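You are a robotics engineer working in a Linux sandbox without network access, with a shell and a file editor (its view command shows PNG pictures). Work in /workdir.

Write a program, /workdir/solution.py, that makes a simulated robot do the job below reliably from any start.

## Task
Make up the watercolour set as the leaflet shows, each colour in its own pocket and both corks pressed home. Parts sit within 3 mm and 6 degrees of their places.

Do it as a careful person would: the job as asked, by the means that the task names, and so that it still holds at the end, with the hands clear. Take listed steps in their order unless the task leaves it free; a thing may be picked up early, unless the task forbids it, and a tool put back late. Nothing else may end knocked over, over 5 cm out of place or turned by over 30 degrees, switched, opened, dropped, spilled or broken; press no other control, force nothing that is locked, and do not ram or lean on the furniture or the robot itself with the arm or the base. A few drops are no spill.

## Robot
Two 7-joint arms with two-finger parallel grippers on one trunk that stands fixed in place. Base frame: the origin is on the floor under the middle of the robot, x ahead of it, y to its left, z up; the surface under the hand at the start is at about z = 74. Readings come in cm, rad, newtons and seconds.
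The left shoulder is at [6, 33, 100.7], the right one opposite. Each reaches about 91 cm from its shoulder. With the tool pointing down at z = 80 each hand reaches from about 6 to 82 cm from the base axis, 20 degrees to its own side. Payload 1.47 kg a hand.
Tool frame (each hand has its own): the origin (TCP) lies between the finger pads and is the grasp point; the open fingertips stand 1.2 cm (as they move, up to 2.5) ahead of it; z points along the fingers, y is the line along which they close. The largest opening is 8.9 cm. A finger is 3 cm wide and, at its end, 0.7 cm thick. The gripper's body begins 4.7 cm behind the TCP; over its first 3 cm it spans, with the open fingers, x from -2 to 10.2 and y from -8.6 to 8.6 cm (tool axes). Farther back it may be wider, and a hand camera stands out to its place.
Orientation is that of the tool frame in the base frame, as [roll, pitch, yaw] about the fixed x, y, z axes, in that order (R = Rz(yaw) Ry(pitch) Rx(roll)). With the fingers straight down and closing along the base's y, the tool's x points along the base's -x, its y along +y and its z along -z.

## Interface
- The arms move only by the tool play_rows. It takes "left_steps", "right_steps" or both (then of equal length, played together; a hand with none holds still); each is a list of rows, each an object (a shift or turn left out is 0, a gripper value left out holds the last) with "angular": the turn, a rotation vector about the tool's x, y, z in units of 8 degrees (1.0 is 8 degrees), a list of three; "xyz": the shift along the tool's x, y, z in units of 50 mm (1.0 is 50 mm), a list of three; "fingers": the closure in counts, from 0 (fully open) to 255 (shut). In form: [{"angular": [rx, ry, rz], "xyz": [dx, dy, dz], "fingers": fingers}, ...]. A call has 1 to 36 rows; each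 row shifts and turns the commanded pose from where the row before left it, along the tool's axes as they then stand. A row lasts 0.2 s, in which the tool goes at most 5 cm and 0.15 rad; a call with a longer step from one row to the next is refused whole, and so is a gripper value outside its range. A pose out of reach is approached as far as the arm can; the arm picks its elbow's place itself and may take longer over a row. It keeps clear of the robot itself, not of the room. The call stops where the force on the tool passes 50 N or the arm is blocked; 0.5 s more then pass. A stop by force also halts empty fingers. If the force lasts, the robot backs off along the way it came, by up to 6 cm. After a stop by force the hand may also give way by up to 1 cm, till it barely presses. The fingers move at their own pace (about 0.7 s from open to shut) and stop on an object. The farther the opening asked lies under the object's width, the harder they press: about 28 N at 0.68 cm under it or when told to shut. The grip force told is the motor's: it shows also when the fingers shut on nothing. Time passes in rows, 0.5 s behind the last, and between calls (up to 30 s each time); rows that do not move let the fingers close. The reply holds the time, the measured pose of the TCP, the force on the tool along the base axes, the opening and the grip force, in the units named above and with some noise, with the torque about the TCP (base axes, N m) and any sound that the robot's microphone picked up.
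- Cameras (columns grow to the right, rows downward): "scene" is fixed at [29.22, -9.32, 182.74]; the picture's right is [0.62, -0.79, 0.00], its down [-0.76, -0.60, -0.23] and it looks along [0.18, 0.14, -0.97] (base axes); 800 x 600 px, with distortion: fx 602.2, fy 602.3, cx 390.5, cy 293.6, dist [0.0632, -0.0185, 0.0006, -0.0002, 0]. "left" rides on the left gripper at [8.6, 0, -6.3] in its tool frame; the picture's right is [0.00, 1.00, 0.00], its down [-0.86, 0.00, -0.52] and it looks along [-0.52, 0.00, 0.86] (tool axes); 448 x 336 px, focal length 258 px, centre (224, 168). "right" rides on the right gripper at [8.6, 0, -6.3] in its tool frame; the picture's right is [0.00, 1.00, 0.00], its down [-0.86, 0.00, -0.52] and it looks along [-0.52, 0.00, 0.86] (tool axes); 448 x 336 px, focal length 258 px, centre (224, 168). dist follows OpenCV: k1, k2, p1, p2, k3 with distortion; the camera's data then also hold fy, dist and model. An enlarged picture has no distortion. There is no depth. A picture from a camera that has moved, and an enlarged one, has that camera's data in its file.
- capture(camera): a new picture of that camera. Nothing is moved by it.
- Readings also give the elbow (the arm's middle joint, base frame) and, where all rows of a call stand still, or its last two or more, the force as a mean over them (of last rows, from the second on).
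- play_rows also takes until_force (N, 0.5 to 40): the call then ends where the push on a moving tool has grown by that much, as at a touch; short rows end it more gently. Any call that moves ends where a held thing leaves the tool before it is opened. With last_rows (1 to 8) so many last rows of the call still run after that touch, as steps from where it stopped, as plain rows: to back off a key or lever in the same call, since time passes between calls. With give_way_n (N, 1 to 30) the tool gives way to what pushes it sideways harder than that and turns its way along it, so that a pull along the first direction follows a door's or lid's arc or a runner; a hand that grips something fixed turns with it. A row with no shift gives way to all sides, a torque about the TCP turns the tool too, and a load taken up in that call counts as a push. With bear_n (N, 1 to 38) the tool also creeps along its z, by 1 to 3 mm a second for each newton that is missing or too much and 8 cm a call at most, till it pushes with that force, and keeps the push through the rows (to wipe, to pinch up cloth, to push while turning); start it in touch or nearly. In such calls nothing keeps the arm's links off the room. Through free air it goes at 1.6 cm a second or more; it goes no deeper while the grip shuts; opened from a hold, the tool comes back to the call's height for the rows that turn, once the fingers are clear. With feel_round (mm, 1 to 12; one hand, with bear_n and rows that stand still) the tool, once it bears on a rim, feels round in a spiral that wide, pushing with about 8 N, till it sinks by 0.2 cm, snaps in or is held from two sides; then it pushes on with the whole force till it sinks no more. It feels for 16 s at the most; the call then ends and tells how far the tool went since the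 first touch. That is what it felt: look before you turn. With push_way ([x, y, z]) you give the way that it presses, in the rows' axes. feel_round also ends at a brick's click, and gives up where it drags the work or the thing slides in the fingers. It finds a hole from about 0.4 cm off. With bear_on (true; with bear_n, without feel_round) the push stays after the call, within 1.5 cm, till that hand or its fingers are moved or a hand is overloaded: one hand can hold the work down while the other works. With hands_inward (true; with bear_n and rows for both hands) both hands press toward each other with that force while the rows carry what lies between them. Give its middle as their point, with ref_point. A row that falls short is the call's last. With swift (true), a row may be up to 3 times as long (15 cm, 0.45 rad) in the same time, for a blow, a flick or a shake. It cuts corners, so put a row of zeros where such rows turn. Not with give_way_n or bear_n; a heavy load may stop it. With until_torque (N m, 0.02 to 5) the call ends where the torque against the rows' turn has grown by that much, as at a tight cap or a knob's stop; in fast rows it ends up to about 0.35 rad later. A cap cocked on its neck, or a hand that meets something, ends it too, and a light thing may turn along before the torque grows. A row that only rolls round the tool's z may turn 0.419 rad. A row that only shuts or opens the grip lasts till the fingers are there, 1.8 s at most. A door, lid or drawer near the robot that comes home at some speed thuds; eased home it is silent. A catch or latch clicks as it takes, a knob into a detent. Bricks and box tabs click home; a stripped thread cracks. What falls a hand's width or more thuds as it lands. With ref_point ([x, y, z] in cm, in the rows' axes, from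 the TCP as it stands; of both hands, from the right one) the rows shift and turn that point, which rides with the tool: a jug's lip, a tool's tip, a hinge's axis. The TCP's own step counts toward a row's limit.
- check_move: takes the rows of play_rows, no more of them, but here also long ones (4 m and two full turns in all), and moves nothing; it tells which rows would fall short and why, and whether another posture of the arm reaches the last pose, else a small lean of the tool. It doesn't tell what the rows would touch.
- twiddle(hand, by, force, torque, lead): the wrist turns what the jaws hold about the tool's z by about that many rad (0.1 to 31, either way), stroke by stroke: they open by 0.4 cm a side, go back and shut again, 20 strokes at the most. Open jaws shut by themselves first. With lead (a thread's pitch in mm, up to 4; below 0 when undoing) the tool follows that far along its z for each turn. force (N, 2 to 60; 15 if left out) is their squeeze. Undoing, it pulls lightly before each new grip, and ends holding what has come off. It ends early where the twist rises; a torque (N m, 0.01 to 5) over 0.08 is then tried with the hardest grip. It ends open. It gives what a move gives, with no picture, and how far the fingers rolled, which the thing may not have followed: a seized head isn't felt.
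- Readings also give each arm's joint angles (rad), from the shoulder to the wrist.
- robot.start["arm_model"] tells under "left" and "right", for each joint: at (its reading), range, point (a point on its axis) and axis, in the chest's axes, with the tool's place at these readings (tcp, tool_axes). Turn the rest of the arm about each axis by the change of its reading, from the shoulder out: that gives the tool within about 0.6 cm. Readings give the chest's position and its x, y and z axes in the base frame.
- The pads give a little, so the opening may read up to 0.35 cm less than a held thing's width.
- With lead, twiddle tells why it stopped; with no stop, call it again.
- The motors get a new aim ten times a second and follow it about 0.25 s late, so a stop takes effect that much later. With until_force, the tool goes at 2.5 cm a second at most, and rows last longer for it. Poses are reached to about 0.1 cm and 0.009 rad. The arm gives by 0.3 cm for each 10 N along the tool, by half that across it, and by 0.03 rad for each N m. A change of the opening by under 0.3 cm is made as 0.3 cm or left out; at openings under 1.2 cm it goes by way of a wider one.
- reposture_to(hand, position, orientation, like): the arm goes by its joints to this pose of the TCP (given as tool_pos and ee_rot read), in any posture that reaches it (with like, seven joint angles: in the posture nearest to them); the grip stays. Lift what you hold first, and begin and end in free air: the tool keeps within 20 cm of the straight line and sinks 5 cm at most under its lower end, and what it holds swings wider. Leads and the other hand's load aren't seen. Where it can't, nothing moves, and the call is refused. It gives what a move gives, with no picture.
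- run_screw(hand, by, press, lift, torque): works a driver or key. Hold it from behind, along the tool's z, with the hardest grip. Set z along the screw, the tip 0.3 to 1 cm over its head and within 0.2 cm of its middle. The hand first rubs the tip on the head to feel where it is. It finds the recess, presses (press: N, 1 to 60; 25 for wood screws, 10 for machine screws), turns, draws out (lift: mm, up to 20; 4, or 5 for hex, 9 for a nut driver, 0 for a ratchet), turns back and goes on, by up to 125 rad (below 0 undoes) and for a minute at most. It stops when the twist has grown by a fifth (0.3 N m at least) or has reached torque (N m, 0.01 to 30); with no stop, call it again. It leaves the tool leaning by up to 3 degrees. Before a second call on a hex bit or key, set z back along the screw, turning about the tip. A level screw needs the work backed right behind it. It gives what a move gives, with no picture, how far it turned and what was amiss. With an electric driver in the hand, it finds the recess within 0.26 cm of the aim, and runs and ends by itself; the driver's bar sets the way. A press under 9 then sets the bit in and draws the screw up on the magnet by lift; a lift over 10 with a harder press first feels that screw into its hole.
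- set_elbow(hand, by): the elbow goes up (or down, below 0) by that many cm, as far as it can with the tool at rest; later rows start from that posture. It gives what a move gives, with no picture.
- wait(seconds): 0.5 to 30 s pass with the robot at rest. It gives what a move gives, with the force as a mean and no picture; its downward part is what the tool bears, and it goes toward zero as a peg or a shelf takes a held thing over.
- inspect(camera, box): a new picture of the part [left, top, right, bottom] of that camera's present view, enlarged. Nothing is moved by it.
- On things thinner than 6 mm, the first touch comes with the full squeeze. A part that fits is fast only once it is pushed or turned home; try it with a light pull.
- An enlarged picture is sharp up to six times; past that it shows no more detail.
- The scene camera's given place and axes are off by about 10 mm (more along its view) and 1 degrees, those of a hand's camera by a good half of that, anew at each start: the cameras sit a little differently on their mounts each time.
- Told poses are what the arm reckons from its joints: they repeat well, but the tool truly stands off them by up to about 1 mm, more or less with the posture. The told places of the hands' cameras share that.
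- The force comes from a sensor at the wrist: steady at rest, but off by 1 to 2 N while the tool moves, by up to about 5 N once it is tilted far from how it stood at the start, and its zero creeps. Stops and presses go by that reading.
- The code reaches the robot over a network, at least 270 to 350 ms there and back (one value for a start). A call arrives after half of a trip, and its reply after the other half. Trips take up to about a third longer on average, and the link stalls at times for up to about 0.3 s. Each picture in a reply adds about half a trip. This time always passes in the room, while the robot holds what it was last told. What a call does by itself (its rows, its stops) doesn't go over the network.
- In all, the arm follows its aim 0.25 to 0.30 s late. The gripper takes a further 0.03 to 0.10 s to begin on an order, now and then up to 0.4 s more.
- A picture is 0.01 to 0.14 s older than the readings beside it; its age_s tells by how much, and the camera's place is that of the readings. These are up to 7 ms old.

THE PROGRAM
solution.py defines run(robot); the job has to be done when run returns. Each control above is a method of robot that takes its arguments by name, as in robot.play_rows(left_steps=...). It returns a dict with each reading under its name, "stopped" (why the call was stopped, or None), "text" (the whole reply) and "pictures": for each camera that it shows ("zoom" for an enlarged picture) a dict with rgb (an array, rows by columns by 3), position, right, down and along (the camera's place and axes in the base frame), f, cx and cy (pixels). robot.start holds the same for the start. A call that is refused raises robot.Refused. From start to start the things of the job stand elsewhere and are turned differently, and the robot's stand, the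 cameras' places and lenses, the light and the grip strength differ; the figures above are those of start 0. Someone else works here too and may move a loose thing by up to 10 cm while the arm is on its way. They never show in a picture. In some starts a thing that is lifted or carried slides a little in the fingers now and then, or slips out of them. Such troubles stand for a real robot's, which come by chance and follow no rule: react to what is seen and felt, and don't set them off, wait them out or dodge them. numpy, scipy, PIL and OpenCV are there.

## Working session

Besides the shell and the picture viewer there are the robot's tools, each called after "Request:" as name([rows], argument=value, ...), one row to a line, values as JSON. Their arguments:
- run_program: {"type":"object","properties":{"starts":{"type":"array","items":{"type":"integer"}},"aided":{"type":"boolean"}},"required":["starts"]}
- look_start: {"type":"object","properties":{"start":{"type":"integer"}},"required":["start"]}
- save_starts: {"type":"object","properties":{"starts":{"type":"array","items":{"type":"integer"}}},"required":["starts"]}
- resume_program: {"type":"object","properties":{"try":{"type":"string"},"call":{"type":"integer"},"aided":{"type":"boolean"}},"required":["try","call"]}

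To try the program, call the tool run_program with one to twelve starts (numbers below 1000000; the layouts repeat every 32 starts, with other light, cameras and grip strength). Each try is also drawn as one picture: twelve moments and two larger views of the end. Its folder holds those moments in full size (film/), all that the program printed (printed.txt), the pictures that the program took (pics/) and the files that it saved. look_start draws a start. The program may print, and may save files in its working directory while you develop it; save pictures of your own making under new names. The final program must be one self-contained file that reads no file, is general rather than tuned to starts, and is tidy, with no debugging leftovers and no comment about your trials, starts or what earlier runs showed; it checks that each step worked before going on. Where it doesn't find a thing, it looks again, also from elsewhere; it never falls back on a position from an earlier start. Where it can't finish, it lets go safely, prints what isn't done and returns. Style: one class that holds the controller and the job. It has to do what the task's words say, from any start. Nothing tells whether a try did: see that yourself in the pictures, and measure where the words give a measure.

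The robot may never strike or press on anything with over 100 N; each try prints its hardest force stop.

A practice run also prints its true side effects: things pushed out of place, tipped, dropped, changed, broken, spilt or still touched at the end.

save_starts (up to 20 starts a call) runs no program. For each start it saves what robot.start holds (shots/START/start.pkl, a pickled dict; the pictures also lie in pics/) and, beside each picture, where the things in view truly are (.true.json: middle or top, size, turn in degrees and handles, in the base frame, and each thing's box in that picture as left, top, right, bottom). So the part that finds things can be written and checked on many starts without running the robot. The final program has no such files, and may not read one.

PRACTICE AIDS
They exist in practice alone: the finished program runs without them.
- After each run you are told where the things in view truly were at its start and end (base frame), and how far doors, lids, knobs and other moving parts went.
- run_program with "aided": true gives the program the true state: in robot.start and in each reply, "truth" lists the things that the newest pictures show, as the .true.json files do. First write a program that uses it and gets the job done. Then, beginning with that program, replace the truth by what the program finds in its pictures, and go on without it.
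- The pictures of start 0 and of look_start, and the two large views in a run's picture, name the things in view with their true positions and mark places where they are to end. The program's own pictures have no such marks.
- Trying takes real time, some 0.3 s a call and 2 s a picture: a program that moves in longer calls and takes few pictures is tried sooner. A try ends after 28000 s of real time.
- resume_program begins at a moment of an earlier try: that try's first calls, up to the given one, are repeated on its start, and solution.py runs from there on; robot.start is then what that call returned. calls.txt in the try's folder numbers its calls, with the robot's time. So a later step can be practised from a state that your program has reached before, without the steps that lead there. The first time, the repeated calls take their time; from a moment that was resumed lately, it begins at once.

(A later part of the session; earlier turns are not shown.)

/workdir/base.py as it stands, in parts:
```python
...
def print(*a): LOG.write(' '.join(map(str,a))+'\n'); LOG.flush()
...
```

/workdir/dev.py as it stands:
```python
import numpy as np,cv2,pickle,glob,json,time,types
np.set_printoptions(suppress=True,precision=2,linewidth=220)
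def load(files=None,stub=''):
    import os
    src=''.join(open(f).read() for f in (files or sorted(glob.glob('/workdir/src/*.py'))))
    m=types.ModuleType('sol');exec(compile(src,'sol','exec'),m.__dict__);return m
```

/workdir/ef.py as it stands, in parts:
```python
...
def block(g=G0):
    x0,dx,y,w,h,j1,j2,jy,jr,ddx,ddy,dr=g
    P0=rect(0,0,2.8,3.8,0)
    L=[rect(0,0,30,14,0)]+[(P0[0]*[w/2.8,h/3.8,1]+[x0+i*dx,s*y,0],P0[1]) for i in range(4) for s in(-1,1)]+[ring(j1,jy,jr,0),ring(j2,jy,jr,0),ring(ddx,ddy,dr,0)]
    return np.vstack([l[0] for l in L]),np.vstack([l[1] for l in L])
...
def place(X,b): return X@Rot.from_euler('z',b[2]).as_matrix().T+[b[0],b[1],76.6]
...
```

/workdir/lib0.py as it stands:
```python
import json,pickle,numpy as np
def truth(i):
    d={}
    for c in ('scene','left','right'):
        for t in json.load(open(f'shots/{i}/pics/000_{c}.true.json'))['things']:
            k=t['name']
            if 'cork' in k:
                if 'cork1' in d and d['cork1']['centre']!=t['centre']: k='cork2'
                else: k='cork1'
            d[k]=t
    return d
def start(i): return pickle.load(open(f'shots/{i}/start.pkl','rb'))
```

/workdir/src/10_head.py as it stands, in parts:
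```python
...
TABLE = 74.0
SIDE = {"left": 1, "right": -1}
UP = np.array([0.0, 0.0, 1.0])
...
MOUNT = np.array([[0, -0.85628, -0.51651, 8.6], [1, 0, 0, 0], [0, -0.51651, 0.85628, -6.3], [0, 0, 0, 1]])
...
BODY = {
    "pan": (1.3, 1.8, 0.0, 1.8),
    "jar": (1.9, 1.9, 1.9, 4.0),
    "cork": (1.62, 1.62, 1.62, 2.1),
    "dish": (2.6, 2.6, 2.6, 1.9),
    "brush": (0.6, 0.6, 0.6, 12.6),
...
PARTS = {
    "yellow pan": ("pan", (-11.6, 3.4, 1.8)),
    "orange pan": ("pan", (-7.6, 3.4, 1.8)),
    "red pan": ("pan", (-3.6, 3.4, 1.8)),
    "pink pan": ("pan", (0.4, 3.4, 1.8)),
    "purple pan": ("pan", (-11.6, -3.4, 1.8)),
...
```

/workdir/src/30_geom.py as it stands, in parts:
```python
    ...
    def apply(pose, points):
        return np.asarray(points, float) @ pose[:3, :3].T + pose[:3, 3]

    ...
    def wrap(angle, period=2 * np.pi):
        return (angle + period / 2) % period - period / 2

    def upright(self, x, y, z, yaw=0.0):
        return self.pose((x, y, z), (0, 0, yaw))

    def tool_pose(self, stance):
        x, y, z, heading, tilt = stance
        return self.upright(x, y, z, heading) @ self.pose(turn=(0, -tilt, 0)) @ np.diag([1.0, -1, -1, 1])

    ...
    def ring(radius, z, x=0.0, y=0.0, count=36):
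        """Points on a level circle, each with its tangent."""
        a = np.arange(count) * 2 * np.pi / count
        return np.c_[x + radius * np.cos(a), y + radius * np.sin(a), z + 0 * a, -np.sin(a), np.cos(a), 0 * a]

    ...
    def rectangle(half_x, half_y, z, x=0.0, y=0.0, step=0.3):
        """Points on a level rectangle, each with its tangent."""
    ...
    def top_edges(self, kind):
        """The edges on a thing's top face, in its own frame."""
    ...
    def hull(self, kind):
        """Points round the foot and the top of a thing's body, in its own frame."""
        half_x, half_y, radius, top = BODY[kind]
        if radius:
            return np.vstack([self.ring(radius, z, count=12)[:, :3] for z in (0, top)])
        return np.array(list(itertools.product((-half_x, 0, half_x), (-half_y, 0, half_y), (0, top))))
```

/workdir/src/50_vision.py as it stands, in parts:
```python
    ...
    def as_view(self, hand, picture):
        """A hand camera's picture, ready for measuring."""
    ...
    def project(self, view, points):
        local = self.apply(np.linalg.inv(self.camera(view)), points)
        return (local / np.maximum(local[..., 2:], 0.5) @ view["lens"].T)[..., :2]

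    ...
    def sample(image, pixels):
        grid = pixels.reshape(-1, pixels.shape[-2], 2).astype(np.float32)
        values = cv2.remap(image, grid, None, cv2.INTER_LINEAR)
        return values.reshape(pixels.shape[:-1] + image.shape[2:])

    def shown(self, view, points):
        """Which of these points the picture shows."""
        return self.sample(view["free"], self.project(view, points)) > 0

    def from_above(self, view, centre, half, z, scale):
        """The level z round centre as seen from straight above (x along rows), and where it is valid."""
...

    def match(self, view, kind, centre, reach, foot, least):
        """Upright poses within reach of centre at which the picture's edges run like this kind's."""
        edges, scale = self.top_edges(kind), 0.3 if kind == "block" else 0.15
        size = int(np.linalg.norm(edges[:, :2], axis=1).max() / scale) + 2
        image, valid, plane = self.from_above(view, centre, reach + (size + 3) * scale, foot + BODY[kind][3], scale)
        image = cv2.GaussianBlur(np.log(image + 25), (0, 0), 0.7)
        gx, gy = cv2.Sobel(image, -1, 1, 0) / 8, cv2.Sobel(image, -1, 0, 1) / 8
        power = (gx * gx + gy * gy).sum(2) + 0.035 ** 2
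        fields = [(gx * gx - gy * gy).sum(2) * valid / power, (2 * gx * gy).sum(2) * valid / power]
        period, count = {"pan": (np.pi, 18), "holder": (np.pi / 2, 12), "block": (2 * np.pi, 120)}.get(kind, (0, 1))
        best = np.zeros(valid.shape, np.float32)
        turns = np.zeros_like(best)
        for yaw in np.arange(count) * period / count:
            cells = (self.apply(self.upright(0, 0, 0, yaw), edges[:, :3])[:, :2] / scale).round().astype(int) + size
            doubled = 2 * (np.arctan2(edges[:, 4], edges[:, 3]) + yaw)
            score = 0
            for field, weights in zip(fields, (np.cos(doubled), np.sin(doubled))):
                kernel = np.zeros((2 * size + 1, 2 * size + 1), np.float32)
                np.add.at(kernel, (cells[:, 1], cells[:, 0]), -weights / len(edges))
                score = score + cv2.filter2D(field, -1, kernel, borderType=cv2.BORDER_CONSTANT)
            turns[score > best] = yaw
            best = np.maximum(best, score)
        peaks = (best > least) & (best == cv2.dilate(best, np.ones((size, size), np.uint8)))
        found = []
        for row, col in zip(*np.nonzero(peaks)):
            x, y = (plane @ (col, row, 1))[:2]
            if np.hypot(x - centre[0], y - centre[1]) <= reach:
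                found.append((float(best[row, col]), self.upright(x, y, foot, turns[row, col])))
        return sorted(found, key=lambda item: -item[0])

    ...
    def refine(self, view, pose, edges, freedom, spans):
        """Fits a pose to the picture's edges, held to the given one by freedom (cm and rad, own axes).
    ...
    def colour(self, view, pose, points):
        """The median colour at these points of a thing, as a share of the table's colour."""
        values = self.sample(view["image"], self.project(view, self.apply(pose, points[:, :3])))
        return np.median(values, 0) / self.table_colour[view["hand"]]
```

```bash
cd /workdir; cat >> src/10_head.py <<'E'
CORKED = {"first cork": "teal jar", "second cork": "grey jar"}

# What a thing's top looks like beside the table: its kind, hue in degrees (None: no hue), and the
# bounds of its saturation, its lightness and how much lighter its second zone is (natural logs).
LOOKS = {
    "yellow pan": ("pan", 85, (0.35, 2.0), (-0.5, 0.7), (-0.1, 0.9)),
    "orange pan": ("pan", 48, (0.35, 1.4), (-0.7, 0.5), (0.08, 0.9)),
    "red pan": ("pan", 2, (0.35, 1.6), (-1.0, 0.3), (0.1, 1.3)),
    "pink pan": ("pan", -32, (0.2, 0.8), (-0.25, 0.8), (-0.25, 0.5)),
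    "purple pan": ("pan", -66, (0.25, 1.3), (-0.9, 0.4), (-0.1, 1.2)),
    "blue pan": ("pan", -108, (0.3, 1.3), (-0.9, 0.4), (0.0, 1.2)),
    "green pan": ("pan", 145, (0.3, 1.5), (-0.9, 0.3), (0.1, 1.2)),
    "black pan": ("pan", None, (0.0, 0.16), (-1.4, 0.1), (0.2, 1.8)),
    "teal jar": ("jar", 180, (0.12, 1.0), (-0.8, 0.6), (-2.0, -0.25)),
    "grey jar": ("jar", None, (0.0, 0.16), (-0.6, 0.7), (-2.0, -0.25)),
    "cork": ("cork", 61, (0.27, 0.7), (-0.6, 0.5), (-0.45, 0.6)),
    "dish": ("dish", None, (0.0, 0.16), (-0.15, 0.9), (-1.0, -0.06)),
    "holder": ("holder", 48, (0.0, 0.36), (-0.8, 0.3), (-2.0, -0.1)),
    "block": ("block", 53, (0.28, 0.7), (-0.8, 0.5), (-1.0, 1.0)),
}

# The leaflet's board: half its width, its height, and how far it leans back for each cm up.
LEAFLET_HALF, LEAFLET_HEIGHT, LEAFLET_LEAN = 21.0, 26.5, 0.505

ARM_LENGTH = 64.6       # shoulder to wrist, all but stretched
POCKET_DEPTH = {"pan": 0.8, "jar": 0.8, "dish": 0.8, "cork": 0.9, "brush": 3.2}
GRIP_HEIGHT = {"pan": 0.95, "jar": 1.6, "dish": 0.95, "cork": 1.1, "brush": 6.4}
MOST_TILT = {"pan": 30, "jar": 42, "dish": 30, "cork": 24, "brush": 42}
E
cat > src/20_init.py <<'E'


class WatercolourJob:
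    """Finds the parts with the hand cameras and puts them into the block, one at a time."""

    def __init__(self, robot):
        self.robot = robot
        self.readings = dict(robot.start)
        self.command = {hand: self.told_pose(hand) for hand in SIDE}
        self.stance = {}
        self.mount_error = {hand: np.eye(4) for hand in SIDE}
        self.table_colour = {}
        self.block = None
        self.leaflet = None
        self.table_outline = None
        self.loose = {}         # name: pose, of what stands on the table
        self.placed = set()
        self.held = None        # name and pose in the tool's frame
        self.hand = None        # the hand that is out over the table
E
cat > src/40_motion.py <<'E'

    # ------------------------------------------------------------------ moving

    def call(self, control, **arguments):
        reply = getattr(self.robot, control)(**arguments)
        self.readings.update(reply)
        return reply

    def told_pose(self, hand):
        turn = Rotation.from_euler("xyz", self.readings[hand + "_ee_rot"]).as_rotvec()
        return self.pose(self.readings[hand + "_tool_pos"], turn)

    def opening(self, hand):
        return self.readings[hand + "_opening"]

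    @staticmethod
    def fingertip(opening):
        """How far the fingertips stand ahead of the TCP at this opening."""
        return np.sqrt(5.5 ** 2 - (opening / 2 - 0.9) ** 2) - 3.0

    @staticmethod
    def counts(opening):
        return int(np.clip(round(255 * (1 - opening / 8.9)), 0, 255))

    @staticmethod
    def between(stances, step, turn):
        """The way through these stances in steps of at most step cm and turn rad, without the first."""
        way = []
        for a, b in itertools.pairwise(np.array(stances, float)):
            count = int(max(np.linalg.norm((b - a)[:3]) / step, np.linalg.norm((b - a)[3:]) / turn)) + 1
            way += list(np.linspace(a, b, count + 1)[1:])
        return way

    def play(self, hand, poses, opening=None, **options):
        """Plays one row for each pose. Tells whether the call ran through and the tool got there."""
        for first in range(0, len(poses), 36):
            chain = [self.command[hand]] + poses[first:first + 36]
            rows = []
            for before, after in itertools.pairwise(chain):
                step = np.linalg.inv(before) @ after
                turn = Rotation.from_matrix(step[:3, :3]).as_rotvec(degrees=True)
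                rows.append({"xyz": (step[:3, 3] / 5).tolist(), "angular": (turn / 8).tolist()})
            if opening is not None:
                rows[0]["fingers"] = self.counts(opening)
            stopped = self.call("play_rows", **{hand + "_steps": rows}, **options)["stopped"]
            told = self.told_pose(hand)
            if stopped or "bear_n" in options or np.linalg.norm(told[:3, 3] - chain[-1][:3, 3]) > 0.4:
                self.resume_from(hand, told, chain)
                return False
            self.command[hand] = chain[-1]
        return True

    def resume_from(self, hand, told, chain):
        """After a call that ended early, takes the commanded pose to be where the tool got."""
        nearest = min(chain, key=lambda pose: np.linalg.norm(pose[:3] - told[:3]))
        straight = np.linalg.norm(chain[0][:3, :3] - chain[-1][:3, :3]) < 0.03
        self.command[hand] = np.vstack([np.c_[(nearest if straight else told)[:3, :3], told[:3, 3]], told[3]])
        heading = np.arctan2(told[0, 1], -told[1, 1])
        rotation = self.stance[hand][3:] if straight else (heading, np.arcsin(told[2, 0]))
        self.stance[hand] = np.r_[told[:3, 3], rotation]

    def move(self, hand, *stances, step=4.0, **options):
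        """Moves the tool in straight lines through these stances."""
        way = self.between([self.stance[hand], *stances], step, 0.13)
        if not self.play(hand, [self.tool_pose(stance) for stance in way], **options):
            return False
        self.stance[hand] = way[-1]
        return True

    def shift(self, hand, by, **options):
        return self.move(hand, self.stance[hand] + np.r_[by, 0, 0], **options)

    def grip(self, hand, opening):
        self.call("play_rows", **{hand + "_steps": [{"fingers": self.counts(opening)}]})

    def touch_down(self, hand, depth, force):
        """Lowers the tool gently by up to depth. Tells whether it met something."""
        return not self.shift(hand, -depth * UP, step=0.2, until_force=force)

    def joint_frames(self, hand, angles):
        """The tool's pose and a point on each joint's axis at these joint angles."""
        model = self.robot.start["arm_model"][hand]
        frame, points = self.pose(self.robot.start["chest position"]), []
        for axis, point, reading, angle in zip(model["axis"], model["point"], model["at"], angles):
            points.append(self.apply(frame, point))
            turn = self.pose(turn=np.multiply(axis, angle - reading))
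            frame = frame @ self.pose(point) @ turn @ self.pose(np.negative(point))
        tool = self.pose(model["tcp"])
        tool[:3, :3] = np.transpose(model["tool_axes"])
        return frame @ tool, points

    def shoulder(self, hand):
        return np.add(self.robot.start["chest position"], self.robot.start["arm_model"][hand]["point"][0])

    def home(self, hand):
        return np.array([50.0, 48.0 * SIDE[hand], 108.0, 0.0, 0.0])

    def take_posture(self, hand):
        """Takes the arm home with its elbow up and outward, which leaves all its joints room."""
        goal = self.tool_pose(self.home(hand))

        def misfit(angles):
            tool, points = self.joint_frames(hand, angles)
            arm, elbow = points[4] - points[0], points[3] - points[0]
            outward = np.cross(UP, arm) * SIDE[hand]
            upward = np.cross(arm, outward) * SIDE[hand] / np.linalg.norm(arm)
            swing = np.arctan2(elbow @ outward, elbow @ upward)
            return np.r_[tool[:3, 3] - goal[:3, 3], 10 * (tool - goal)[:3, :3].ravel(), 10 * (swing - 0.6)]

        like = least_squares(misfit, [-1.5, 0.6, 1.6, 1.7, -0.5, 1.4, 0.3]).x
        self.call("reposture_to", hand=hand, position=goal[:3, 3].tolist(), like=like.tolist(),
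                  orientation=Rotation.from_matrix(goal[:3, :3]).as_euler("xyz").tolist())
        self.command[hand], self.stance[hand] = goal, self.home(hand)

    def get_ready(self, hand):
        """Lifts the tool from where it stands, well clear of everything, and takes it home."""
        start = self.told_pose(hand)
        self.command[hand], self.stance[hand] = start, np.r_[start[:3, 3], 0, 0]
        corners = [self.stance[hand], (*start[:2, 3], 110, 0, 0), (45, 40 * SIDE[hand], 110, 0, 0)]
        self.play(hand, [self.pose(s[:3] - start[:3, 3]) @ start for s in self.between(corners, 4.0, 1.0)])
        self.take_posture(hand)

    def use(self, hand):
        """Makes this the hand that is out over the table (None: neither); the other goes home."""
        if self.hand not in (None, hand):
            other = self.hand
            if not self.travel(other, self.home(other)) or self.readings[other + "_joint angles"][1] < 0.2:
                self.get_ready(other)
        self.hand = hand

    def travel(self, hand, goal, opening=None):
        """Takes the tool to a stance along a way that keeps it and its load clear of everything."""
        way = self.find_way(hand, self.stance[hand], np.array(goal), max(self.opening(hand), opening or 0))
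        return way is not None and self.move(hand, *way, opening=opening, step=3.0 if self.held else 4.5)

    def look(self, hand, at=None):
        """A picture from the hand's camera; with at, enlarged to just take in these points."""
        if at is None:
            return self.as_view(hand, self.call("capture", camera=hand)["pictures"][hand])
        lens = self.robot.start["pictures"][hand]
        local = self.apply(np.linalg.inv(self.told_pose(hand) @ MOUNT @ self.mount_error[hand]), at)
        pixels = local[:, :2] / local[:, 2:] * lens["f"] + (lens["cx"], lens["cy"])
        size = np.array(lens["rgb"].shape[1::-1])
        half = size * min(0.5, ((np.ptp(pixels, axis=0) / 2 + 16) / size).max())
        middle = np.clip((pixels.min(0) + pixels.max(0)) / 2, half, size - half)
        box = np.r_[middle - half, middle + half].round().astype(int).tolist()
        return self.as_view(hand, self.call("inspect", camera=hand, box=box)["pictures"]["zoom"])
E
cat > src/60_find.py <<'E'

    # ------------------------------------------------------------------ finding things

    @staticmethod
    def kind(name):
        return PARTS[name][0] if name in PARTS else name

    @staticmethod
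    def label(name):
        """The name under which a thing is seen: the corks are alike."""
        return "cork" if name in CORKED else name

    def tint(self, colour):
        """Hue in degrees, saturation and lightness of a colour given as a share of the table's."""
        red, green, blue = np.moveaxis(np.log(colour + 0.1), -1, 0)
        a, b = red - green + 0.12, green - blue + 0.15
        return np.degrees(np.arctan2(b, a)), np.hypot(a, b), (red + green + blue) / 3

    def recognise(self, view, kind, pose):
        """The label that the colours at this pose speak for, or None."""
        top = BODY[kind][3]
        radii = {"pan": (0.6, 0), "jar": (1.58, 0.7), "cork": (1.0, 2.4), "dish": (2.45, 3.3),
                 "holder": (2.2, 0.3), "block": (1.0, 1.2)}[kind]
        zones = [self.ring(radius, top) if radius else self.rectangle(1.21, 1.71, top) for radius in radii]
        first, second = (self.tint(self.colour(view, pose, zone)) for zone in zones)
        if kind == "cork" and second[1] > first[1] - 0.08:
            return None
        fits = []
        for label, (looks_like, hue, *bounds) in LOOKS.items():
            off = 20.0 if hue is None else abs(self.wrap(first[0] - hue, 360))
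            values = (first[1], first[2], second[2] - first[2])
            if looks_like == kind and off < 24 and all(low <= v <= high for v, (low, high) in zip(values, bounds)):
                fits.append((off, label))
        return min(fits)[1] if fits else None

    def sight(self, view, kind, centre, reach, foot=TABLE, near_yaw=None):
        """The things of this kind that stand within reach of centre, the clearest first."""
        found = []
        for score, pose in self.match(view, kind, centre, reach, foot, 0.3 if kind == "block" else 0.42, near_yaw)[:40]:
            if self.recognise(view, kind, pose) is None:
                continue
            large = kind == "block"
            freedom = (0.5, 0.5, 1.0, 0.02, 0.02, 0.05) if large else (0.5, 0.5, 0.02, 0.001, 0.001, 0.2)
            pixel = np.linalg.norm(self.camera(view)[:3, 3] - pose[:3, 3]) / view["lens"][0, 0]
            spans = (6, 4, 3, 2) if large else (max(3, round(0.25 / pixel)), 3, 2)
            pose, share, traced = self.refine(view, pose, self.top_edges(kind), freedom, spans)
            label = self.recognise(view, kind, pose)
            if label and share > 0.5:
                found.append({"label": label, "pose": pose, "merit": score * share, "view": view, "traced": traced})
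        return sorted(found, key=lambda sighting: -sighting["merit"])

    def is_print(self, sighting):
        """Whether a sighting lies on the leaflet's picture or on the block rather than on the table."""
        kind, view = LOOKS[sighting["label"]][0], sighting["view"]
        top = self.apply(sighting["pose"], (0, 0, BODY[kind][3]))
        ray = np.linspace(top, self.camera(view)[:3, 3], 60)
        if self.leaflet is not None and self.leaflet_distance(ray).min() < 0:
            return True
        return kind != "block" and self.body_distance(top[None] * (1, 1, 0), "block", self.block)[0] < 0.5

    def scan(self, view, centre, reach, kinds=("pan", "jar", "cork", "dish", "holder")):
        sightings = [s for kind in kinds for s in self.sight(view, kind, centre, reach)]
        return [s for s in sightings if s["merit"] > 0.3 and not self.is_print(s)]

    def cluster(self, sightings, labels, apart):
        """For each wanted label the group of sightings, at one spot, that speaks for it most."""
        groups = []
        for sighting in sorted(sightings, key=lambda s: -s["merit"]):
            for group in groups:
                if group[0]["label"] == sighting["label"] and self.gap(group[0]["pose"], sighting["pose"]) < apart:
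                    group.append(sighting)
                    break
            else:
                groups.append([sighting])
        labels, chosen = list(labels), []
        for group in sorted(groups, key=lambda g: -sum(s["merit"] ** 2 for s in g)):
            taken = any(self.gap(group[0]["pose"], other[0]["pose"]) < 2.5 for other in chosen)
            if group[0]["label"] in labels and not taken:
                labels.remove(group[0]["label"])
                chosen.append(group)
        return chosen

    @staticmethod
    def gap(a, b):
        return np.linalg.norm(a[:2, 3] - b[:2, 3])

    def level(self, pose, foot=TABLE):
        return self.upright(*pose[:2, 3], foot, self.yaw(pose))

    def view_stance(self, target, distance, heading, tilt):
        """The stance from which the camera has the target in the middle of its picture."""
        turn = self.tool_pose((0, 0, 0, heading, tilt)) @ MOUNT
        return np.r_[np.array(target) - turn[:3, 2] * distance - turn[:3, 3], heading, tilt]

    def find_leaflet(self, views):
        """The pose of the leaflet's lower edge (x leads under the board) that the pictures bear out best."""
        def on_board(ys, zs):
            return [(z * LEAFLET_LEAN, y, z) for y in ys for z in zs]

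        across = np.linspace(-20, 20, 11)
        white = on_board(across, (0.6, 2, 5, 9, 13, 17))
        beside = on_board((-24, -22, 22, 24), (1, 5, 9, 13, 17)) + [(x, y, 0) for x in (-1, -3) for y in across]
        maps = []
        for view in views:
            red, _, blue = np.moveaxis(np.log(view["image"] / self.table_colour[view["hand"]] + 0.1), -1, 0)
            maps.append(cv2.GaussianBlur(np.clip(2 * blue - red - 0.2, 0, 0.5).astype(np.float32), (0, 0), 2))

        def best(xs, ys, yaws):
            spots = np.array(list(itertools.product(xs, ys, [TABLE])))
            options = []
            for yaw in yaws:
                score = 0
                for points, sign in ((white, 1), (beside, -1)):
                    world = spots[:, None] + self.apply(self.upright(0, 0, 0, yaw), points)
                    pixels = [self.project(view, world) for view in views]
                    total = sum(self.sample(image, p).sum(1) for image, p in zip(maps, pixels))
                    seen = sum(self.sample(view["free"], p).sum(1) for view, p in zip(views, pixels))
                    score = score + sign * total / (seen + 20.0)
                options.append((score.max(), *spots[score.argmax(), :2], yaw))
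            return max(options)

        score, x, y, yaw = best(np.arange(55, 105, 2.0), np.arange(-45, 46, 3.0), np.radians(np.arange(-36, 37, 6)))
        near = np.linspace(-1, 1, 9)
        score, x, y, yaw = best(x + 2 * near, y + 3 * near, yaw + 0.1 * near)
        return self.upright(x, y, TABLE, yaw) if score > 0.08 else None

    def calibrate(self, hand, groups):
        """Finds how the hand's camera truly sits, from things that it saw from several sides."""
        groups = [[s for s in group if s["view"]["hand"] == hand] for group in groups]
        groups = [group for group in groups if len(group) > 1]
        columns = [[] for _ in range(6)]
        for index, group in enumerate(groups):
            kind = LOOKS[group[0]["label"]][0]
            for s in group:
                points, pixels, normals = s["traced"]
                turn = self.yaw(s["pose"]) - self.yaw(group[0]["pose"])
                turn -= self.wrap(turn, {"pan": np.pi, "holder": np.pi / 2, "block": 2 * np.pi}.get(kind, 1e-6))
                lens, count = s["view"]["lens"], len(points)
                values = (self.apply(self.upright(0, 0, 0, turn), points), (pixels - lens[:2, 2]) / lens[0, 0],
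                          normals * lens[0, 0], [index] * count, [np.linalg.inv(s["view"]["told"])] * count,
                          [0.6 if kind == "block" else 1.0] * count)
                for column, value in zip(columns, values):
                    column.extend(value)
        if len(groups) < 2:
            return
        points, rays, normals, owner, inverse, weight = map(np.array, columns)

        def misfit(x):
            px, py, yaw = x[7:].reshape(-1, 3)[owner].T
            c, s = np.cos(yaw), np.sin(yaw)
            world = np.c_[px + c * points[:, 0] - s * points[:, 1], py + s * points[:, 0] + c * points[:, 1],
                          TABLE + x[6] + points[:, 2], 0 * c + 1]
            local = self.apply(np.linalg.inv(self.pose(x[:3], x[3:6])), np.einsum("nij,nj->ni", inverse, world)[:, :3])
            error = ((local[:, :2] / local[:, 2:] - rays) * normals).sum(1) * weight
            return np.r_[error, x[:3], x[3:6] * 50, x[6] * 10, x[9::3] - start[9::3]]

        start = np.r_[np.zeros(7), np.ravel([(*g[0]["pose"][:2, 3], self.yaw(g[0]["pose"])) for g in groups])]
        x = start
        for width in (3.0, 0.5):
            x = least_squares(misfit, x, loss="cauchy", f_scale=width, x_scale="jac", max_nfev=25).x
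        self.mount_error[hand] = self.pose(x[:3], x[3:6])
        self.calibration = x, np.median(abs(misfit(x)))

    def survey_views(self, hand, spots):
        """Pictures of the table from high up; each spot is x, y (to the hand's own side), heading and tilt."""
        self.use(hand)
        views = []
        for x, y, distance, heading, tilt in spots:
            side = SIDE[hand]
            stance = self.view_stance((x, y * side, TABLE), distance, np.radians(heading) * side, np.radians(tilt))
            if self.travel(hand, stance, opening=8.9):
                views.append(self.look(hand))
        return views

    def aim_point(self, view):
        camera = self.camera(view)
        return camera[:3, 3] + camera[:3, 2] * (TABLE - camera[2, 3]) / camera[2, 2]

    def survey(self):
        """Finds the block, the leaflet and the parts, and calibrates both hand cameras on them."""
        high = ((52, 40, 44, 0, 31), (73, 36, 44, 0, 38), (71, 8, 44, 0, 38), (50, 10, 44, 0, 31))
        views = []
        for hand in SIDE:
            views += self.survey_views(hand, high)
            patches = [self.from_above(view, (58, 10 * SIDE[hand]), 20, TABLE, 0.5) for view in views[-len(high):]]
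            self.table_colour[hand] = np.median(np.vstack([image[valid > 0] for image, valid, _ in patches]), 0)
        self.leaflet = self.find_leaflet([view for view in views if self.aim_point(view)[0] > 60])
        blocks = []
        for view in sorted(views, key=lambda v: abs(self.aim_point(v)[1])):
            if sum(s["merit"] > 0.35 for s in blocks) < 2:
                blocks += [s for s in self.sight(view, "block", self.aim_point(view), 30) if not self.is_print(s)]
        if not blocks:
            return
        self.block = self.level(max(blocks, key=lambda s: s["merit"])["pose"])
        labels = [self.label(name) for name in PARTS] + ["holder"]
        groups = self.cluster([s for view in views for s in self.scan(view, self.aim_point(view), 36)], labels, 3.0)
        self.take_in(groups)
        self.table_outline = cv2.convexHull(np.float32(
            [*(pose[:2, 3] for pose in self.loose.values()), *self.apply(self.block, self.hull("block"))[:, :2]]))
        for hand in reversed(SIDE):
            x, y = self.calibration_spot(hand)
            turned = [(x, y, 30, heading, tilt) for heading, tilt in ((-95, 0), (-50, 30), (0, 0), (50, 30), (95, 0))]
            for view in self.survey_views(hand, turned):
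                views.append(view)
                for group in groups:
                    label, pose = group[0]["label"], group[0]["pose"]
                    if self.shown(view, pose[None, :3, 3])[0]:
                        group += [s for s in self.sight(view, LOOKS[label][0], pose[:2, 3], 3.0)
                                  if s["label"] == label and s["merit"] > 0.4][:1]
        blocks = [s for view in views for s in self.sight(view, "block", self.block[:2, 3], 3.0,
                                                          near_yaw=self.yaw(self.block))[:1]]
        for hand in SIDE:
            self.calibrate(hand, groups + [blocks])
        for group in groups + [blocks]:
            best = max(group, key=lambda s: s["merit"])
            kind = LOOKS[best["label"]][0]
            again = self.sight(best["view"], kind, best["pose"][:2, 3], 2.5, near_yaw=self.yaw(best["pose"]))
            group[0] = again[0] if again else best
        self.block = self.level(blocks[0]["pose"])
        self.loose = {}
        self.take_in(groups)

    def calibration_spot(self, hand):
        """A spot near the block (y to the hand's own side) that the hand can look at from all sides."""
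        shoulder = self.shoulder(hand)[:2]
        out = self.block[:2, 3] - shoulder
        x, y = shoulder + out * min(1.0, 53.0 / np.linalg.norm(out))
        return x, y * SIDE[hand]

    def take_in(self, groups):
        """Enters these groups of sightings as the things that are still missing."""
        for group in groups:
            for name in (*PARTS, "holder"):
                if self.label(name) == group[0]["label"] and name not in self.loose and name not in self.placed:
                    self.loose[name] = self.level(group[0]["pose"])
                    break
E
python3 - <<'E'
p='/workdir/src/50_vision.py';s=open(p).read()
s=s.replace("def match(self, view, kind, centre, reach, foot, least):","def match(self, view, kind, centre, reach, foot, least, near_yaw=None):")
s=s.replace("        for yaw in np.arange(count) * period / count:\n","        turn = period / count\n        for yaw in np.arange(count) * turn if near_yaw is None else near_yaw + turn * np.arange(-1, 2):\n")
open(p,'w').write(s)
E
cat > src/70_plan.py <<'E'

    # ------------------------------------------------------------------ planning

    def seat(self, name):
        """The pose that a part has in the finished set."""
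        return self.block @ self.pose(PARTS[name][1])

    def standing(self, name):
        """A loose part's pose; the brush stands in its holder."""
        if name == "brush" and "holder" in self.loose:
            return self.loose["holder"] @ self.pose(0.6 * UP)
        return self.loose.get(name)

    def bodies(self, without=()):
        """Kind and pose of all that is known to stand on the table or in the block."""
        things = dict(self.loose)
        if self.block is not None:
            things.update({name: self.seat(name) for name in self.placed}, block=self.block,
                          socket=self.block @ self.pose((*PARTS["brush"][1][:2], BODY["block"][3])))
        if "brush" not in self.placed and "holder" in self.loose:
            things["brush"] = self.standing("brush")
        without = (*without, self.held and self.held[0])
        return [(self.kind(name), pose) for name, pose in things.items() if name not in without]

    def body_distance(self, points, kind, pose):
        """How far the points lie beside or over a body."""
        half_x, half_y, radius, top = BODY[kind]
        local = self.apply(np.linalg.inv(pose), points)
        out = abs(local[..., :2]) - (half_x - radius, half_y - radius)
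        beside = np.linalg.norm(np.maximum(out, 0), axis=-1) + np.minimum(out.max(-1), 0) - radius
        return np.maximum(beside, local[..., 2] - top)

    def leaflet_distance(self, points):
        x, y, z = np.moveaxis(self.apply(np.linalg.inv(self.leaflet), points), -1, 0)
        ahead = (z * LEAFLET_LEAN - x) / np.hypot(1, LEAFLET_LEAN)
        return np.max([ahead, abs(y) - LEAFLET_HALF, z - LEAFLET_HEIGHT, x - 20], 0)

    def hand_points(self, opening):
        """Points on the hand's outside, each with the extra room that it is given."""
        half, tip = opening / 2, self.fingertip(opening)
        finger = [(0, tip, 0), (0.7, tip, 0), (0.75, tip - 1.2, 0), (1.35, tip - 1.6, 0), (1.5, tip - 3.8, 0.2),
                  (2.5, -2.3, 0.5), (3.6, -3.5, 0.5), (4.8, -4.8, 0.5)]
        points = [(x, sign * (half + y), z, room) for x in np.linspace(-1.5, 1.5, 5) for sign in (-1, 1)
                  for y, z, room in finger]
        boxes = [((-2.6, 0, 2.6), (-4.8, -2.4, 0, 2.4, 4.8), (-4.3,)), ((-3.7, 3.7), (-5, -2.5, 0, 2.5, 5), (-9, -13)),
                 ((-5.5,), (-3, -1, 1, 3), (-6.1, -9.9)), ((7.0, 8.7, 10.3), (-1.3, 1.3), (-4.6, -7.5)),
                 ((5.0,), (0,), (-8.2,)), ((-4.5, 4.5), (-4.5, 0, 4.5), (-18, -23, -28))]
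        return np.array(points + [(*point, 0.6) for box in boxes for point in itertools.product(*box)])

    def clearance(self, stances, opening, without=(), load=()):
        """For each stance the least room round the hand and its load (points in the tool's frame)."""
        points = np.vstack([self.hand_points(opening), *(np.r_[point, 0] for point in load)])
        world = np.array([self.apply(self.tool_pose(stance), points[:, :3]) for stance in stances])
        room = np.where(points[:, 3] > 0, world[..., 2] - TABLE, 9.0)
        for kind, pose in self.bodies(without):
            room = np.minimum(room, self.body_distance(world, kind, pose) - (0.4 if kind == "brush" else 0.0))
        if self.leaflet is not None:
            room = np.minimum(room, self.leaflet_distance(world) - 0.8)
        return (room - points[:, 3]).min(1)

    def spare_reach(self, hand, stances):
        """For each stance how much farther the arm could stretch."""
        spare = []
        for stance in stances:
            along = self.tool_pose(stance)[:3, 2]
            out = stance[:3] - 24.7 * along - self.shoulder(hand)
            lengthwise = out @ along
            spare.append(ARM_LENGTH - np.hypot(np.linalg.norm(out - lengthwise * along) - 7.6, lengthwise))
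        return np.array(spare)

    def outward(self, hand, place):
        return np.arctan2(*(place[:2] - self.shoulder(hand)[:2])[::-1])

    def find_way(self, hand, start, goal, opening):
        """The lowest clear way between two stances, drawn back toward the shoulder if need be."""
        load = self.apply(self.held[1], self.hull(self.kind(self.held[0]))) if self.held else ()
        wanted = min(1.2, self.clearance([start, goal], opening, load=load).min() - 0.05)
        spare = min(0.5, self.spare_reach(hand, [start, goal]).min() - 0.05)
        short = np.linalg.norm((goal - start)[:2]) < 3 and abs(goal[3] - start[3]) < 0.2
        lowest = max(start[2], goal[2], 0 if self.held or short else TABLE + 17.5)
        for rise, back in sorted(itertools.product(np.arange(0, 32, 2.0), (0, 3, 7, 14)), key=sum):
            corners = []
            for end in (start, goal):
                angle = self.outward(hand, end)
                corners.append(np.r_[end[:2] - back * np.array([np.cos(angle), np.sin(angle)]), lowest + rise, end[3:]])
            way = self.between([start, *corners, goal], 1.5, 0.12)
            if self.spare_reach(hand, way).min() >= spare and self.clearance(way, opening, load=load).min() >= wanted:
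                return [*corners, goal]
        return None

    def grasp_stance(self, pose, grasp, heading):
        """The stance that holds a part, standing at this pose, with this grasp."""
        tilt = grasp["tilt"]
        tips = pose[:3, 3] + grasp["ahead"] * np.array([np.cos(heading), np.sin(heading), 0])
        tips[2] += grasp["height"] + 1.5 * np.sin(tilt)
        along = self.tool_pose((0, 0, 0, heading, tilt))[:3, 2]
        return np.r_[tips - along * self.fingertip(grasp["width"]), heading, tilt]

    def grasps(self, kind, for_seat):
        """The grasps of a kind: high ones that leave it free to enter its seat, or deep ones."""
        turns = (0.0, np.pi / 2) if kind == "pan" else (None,)
        for turn, tilt in itertools.product(turns, np.radians(np.arange(0, MOST_TILT[kind] + 1 if for_seat else 55, 6))):
            height = GRIP_HEIGHT[kind] if for_seat else {"jar": 1.2, "cork": 0.6 if tilt < 0.4 else 0.3}.get(kind, 0.3)
            ahead = 2.0 * np.sin(tilt) if for_seat and kind in ("pan", "dish", "cork") else 0.0
            yield {"turn": turn, "tilt": tilt, "height": height, "ahead": ahead,
                   "width": 2 * BODY[kind][0 if turn else 1]}

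    def best_heading(self, hand, pose, grasp, play, without):
        """Cost and heading of the best way to hold a part at this pose, with the fingers play wider."""
        outward = self.outward(hand, pose[:3, 3])
        if grasp["turn"] is None:
            offsets = np.radians(np.arange(-105, 106, 15))
        else:
            offsets = self.wrap(self.yaw(pose) + grasp["turn"] + np.array([0, np.pi]) - outward)
        stances = np.array([self.grasp_stance(pose, grasp, outward + offset) for offset in offsets])
        spare = np.minimum(self.spare_reach(hand, stances), self.spare_reach(hand, stances + np.r_[5 * UP, 0, 0]))
        if spare.max() < 0:
            return np.inf, 0.0
        room = self.clearance(stances, grasp["width"] + play, without)
        cost = 0.3 * offsets ** 2 + 0.5 * np.maximum(3 - spare, 0) ** 2 + 6 * np.maximum(1 - room, 0) ** 2
        cost[(spare < 0) | (room < 0.1) | (abs(offsets) > 2.05)] = np.inf
        return cost.min(), outward + offsets[cost.argmin()]

    def plan_move(self, name, source, goal=None):
        """The best hand and grasp to take a part from source to its seat, or to a goal on the table."""
        kind, plans = self.kind(name), []
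        under = (name, "block", CORKED.get(name), kind == "brush" and "socket") if goal is None else (name,)
        for hand, grasp in itertools.product(SIDE, self.grasps(kind, goal is None)):
            put_cost, put_heading = self.best_heading(hand, self.seat(name) if goal is None else goal, grasp, 0.6, under)
            if put_cost == np.inf:
                continue
            for play in (1.4, 0.8):
                pick_cost, heading = self.best_heading(hand, source, grasp, play, (name,))
                cost = put_cost + pick_cost + 12 * grasp["tilt"] ** 2 + 2 * (1.4 - play) + 0.7 * (hand != self.hand)
                plans.append({"cost": cost, "hand": hand, "grasp": grasp, "play": play, "heading": heading,
                              "put_heading": put_heading, "goal": goal})
        plan = min(plans, key=lambda p: p["cost"], default=None)
        return plan if plan and plan["cost"] < np.inf else None

    def free_spots(self, name, near):
        """Roomy spots on the table, the handiest first."""
        spots = np.array([(x, y, TABLE) for x in np.arange(36, 80, 1.5) for y in np.arange(-50, 51, 1.5)
                          if cv2.pointPolygonTest(self.table_outline, (x, y), False) >= 0])
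        room = np.min([self.body_distance(spots * (1, 1, 0), kind, pose) - 4 * (kind == "brush")
                       for kind, pose in self.bodies((name,))], 0)
        if self.leaflet is not None:
            room = np.minimum(room, self.leaflet_distance(spots) - 3)
        cost = np.linalg.norm(spots[:, :2] - near[:2], axis=1) + 6 * np.maximum(6.5 - room, 0)
        chosen = []
        for index in np.argsort(cost):
            if room[index] > 3.4 and len(chosen) < 12 and all(np.linalg.norm(spots[index] - c) > 4 for c in chosen):
                chosen.append(spots[index])
        return chosen

    def plan(self, name):
        """How to move a part next: into its seat, or first to a spot from which that is easier."""
        source = self.standing(name)
        direct = self.plan_move(name, source)
        if name == "brush" or (direct and direct["cost"] < 6):
            return direct
        best, least = direct, direct["cost"] if direct else np.inf
        for spot in self.free_spots(name, np.array([48.0, 0.0])):
            for yaw in (0.0, np.pi / 2) if self.kind(name) == "pan" else (0.0,):
                goal = self.upright(*spot, yaw)
                second = self.plan_move(name, goal)
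                first = second and second["cost"] + 3 < least and self.plan_move(name, source, goal)
                if first and second["cost"] + 0.3 * first["cost"] + 3 < least:
                    best, least = first, second["cost"] + 0.3 * first["cost"] + 3
        return best
E
cat > t6.py <<'E'
from dev import *
from lib0 import *
m=load()
NM={'yellow':'yellow pan','orange':'orange pan','red':'red pan','pink':'pink pan','purple':'purple pan','blue':'blue pan','green':'green pan','black':'black pan','teal':'teal jar','grey':'grey jar','mixing':'dish','drilled':'holder','wash':'holder','cork1':'first cork','cork2':'second cork'}
def setup(i):
    J=m.WatercolourJob(types.SimpleNamespace(start=start(i)));T=truth(i)
    for k,t in T.items():
        k=k.split()[0];p=J.upright(*t['centre'][:2],74,np.radians(t['yaw']))
        if k=='beech':J.block=p
        elif k in NM:J.loose[NM[k]]=p
    J.table_outline=cv2.convexHull(np.float32([*(p[:2,3] for p in J.loose.values()),*J.apply(J.block,J.hull('block'))[:,:2]]))
    V=[J.as_view(h,J.robot.start['pictures'][h]) for h in m.SIDE]
    for v in V:
        im,ok,_=J.from_above(v,(55,0),22,74,.5);J.table_colour[v['hand']]=np.median(im[ok>0],0)
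    J.leaflet=J.find_leaflet(V)
    return J,V
if __name__=='__main__':
  tiles=[]
  for i in range(32):
    t0=time.time();J,V=setup(i);out=[]
    for n in m.PARTS:
        for _ in range(3):
            p=J.plan(n)
            if p is None: out.append(n+' NONE');break
            J.hand=p['hand']
            if p['cost']>4 or p['goal'] is not None: out.append(f"{n.split()[0]}:{p['hand'][0]}{np.degrees(p['grasp']['tilt']):.0f}/{p['cost']:.0f}"+('>' if p['goal'] is not None else ''))
            if p['goal'] is None: break
            J.loose[n]=p['goal']
        J.loose.pop(n,None);J.placed.add(n)
    L=J.leaflet
    print(i,None if L is None else (L[:2,3].round(),round(np.degrees(J.yaw(L)))),' '.join(out),f'{time.time()-t0:.0f}s',flush=True)
E
python3 t6.py
```

```text
0 (array([78., 18.]), -5)  3s
1 (array([84., 22.]), -3)  2s
2 (array([90., 40.]), -37)  3s
3 (array([96., 21.]), -2)  3s
4 (array([84.,  6.]), -9) yellow:l6/1> orange:l30/5 6s
5 (array([ 68., -22.]), 1)  3s
6 (array([90., -2.]), -21)  3s
7 (array([95., -3.]), 0)  3s
8 (array([81., 20.]), -4) grey:r48/10> 11s
9 (array([80.,  7.]), 8) brush:r30/4 2s
10 (array([78., -3.]), 3)  3s
11 (array([80.,  6.]), -9) second cork NONE 8s
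12 (array([74.,  8.]), -3)  3s
13 (array([94.,  3.]), 1)  3s
14 (array([88.,  4.]), 8)  3s
15 (array([79., 13.]), 0)  3s
16 (array([ 80., -30.]), 33) black:l30/7 4s
17 (array([78., 14.]), -6)  2s
18 (array([86., -4.]), 37) yellow:l30/8 orange pan NONE red pan NONE first:r30/5> 10s
19 (array([80.,  9.]), 3)  3s
20 (array([74., 10.]), 7) black:l36/8> 10s
21 (array([ 88., -10.]), 0) pink:l0/1> green:l36/7> 15s
22 (array([87.,  2.]), 1)  2s
23 (array([ 78., -33.]), 37) grey jar NONE second cork NONE 4s
24 (array([80., -1.]), -9) teal:r24/4 3s
25 (array([ 68., -13.]), -20) red pan NONE teal jar NONE grey jar NONE second cork NONE 38s
26 (array([86., 30.]), -14)  2s
27 (array([93.,  2.]), 3)  3s
28 (array([ 70., -39.]), 31) purple:l36/5> teal jar NONE grey jar NONE second cork NONE brush NONE 22s
29 (array([ 85., -30.]), 40) grey:l42/7> 12s
30 (array([79., 42.]), -36) red:l42/12> green pan NONE 15s
31 (array([81., -6.]), -1)  2s
```

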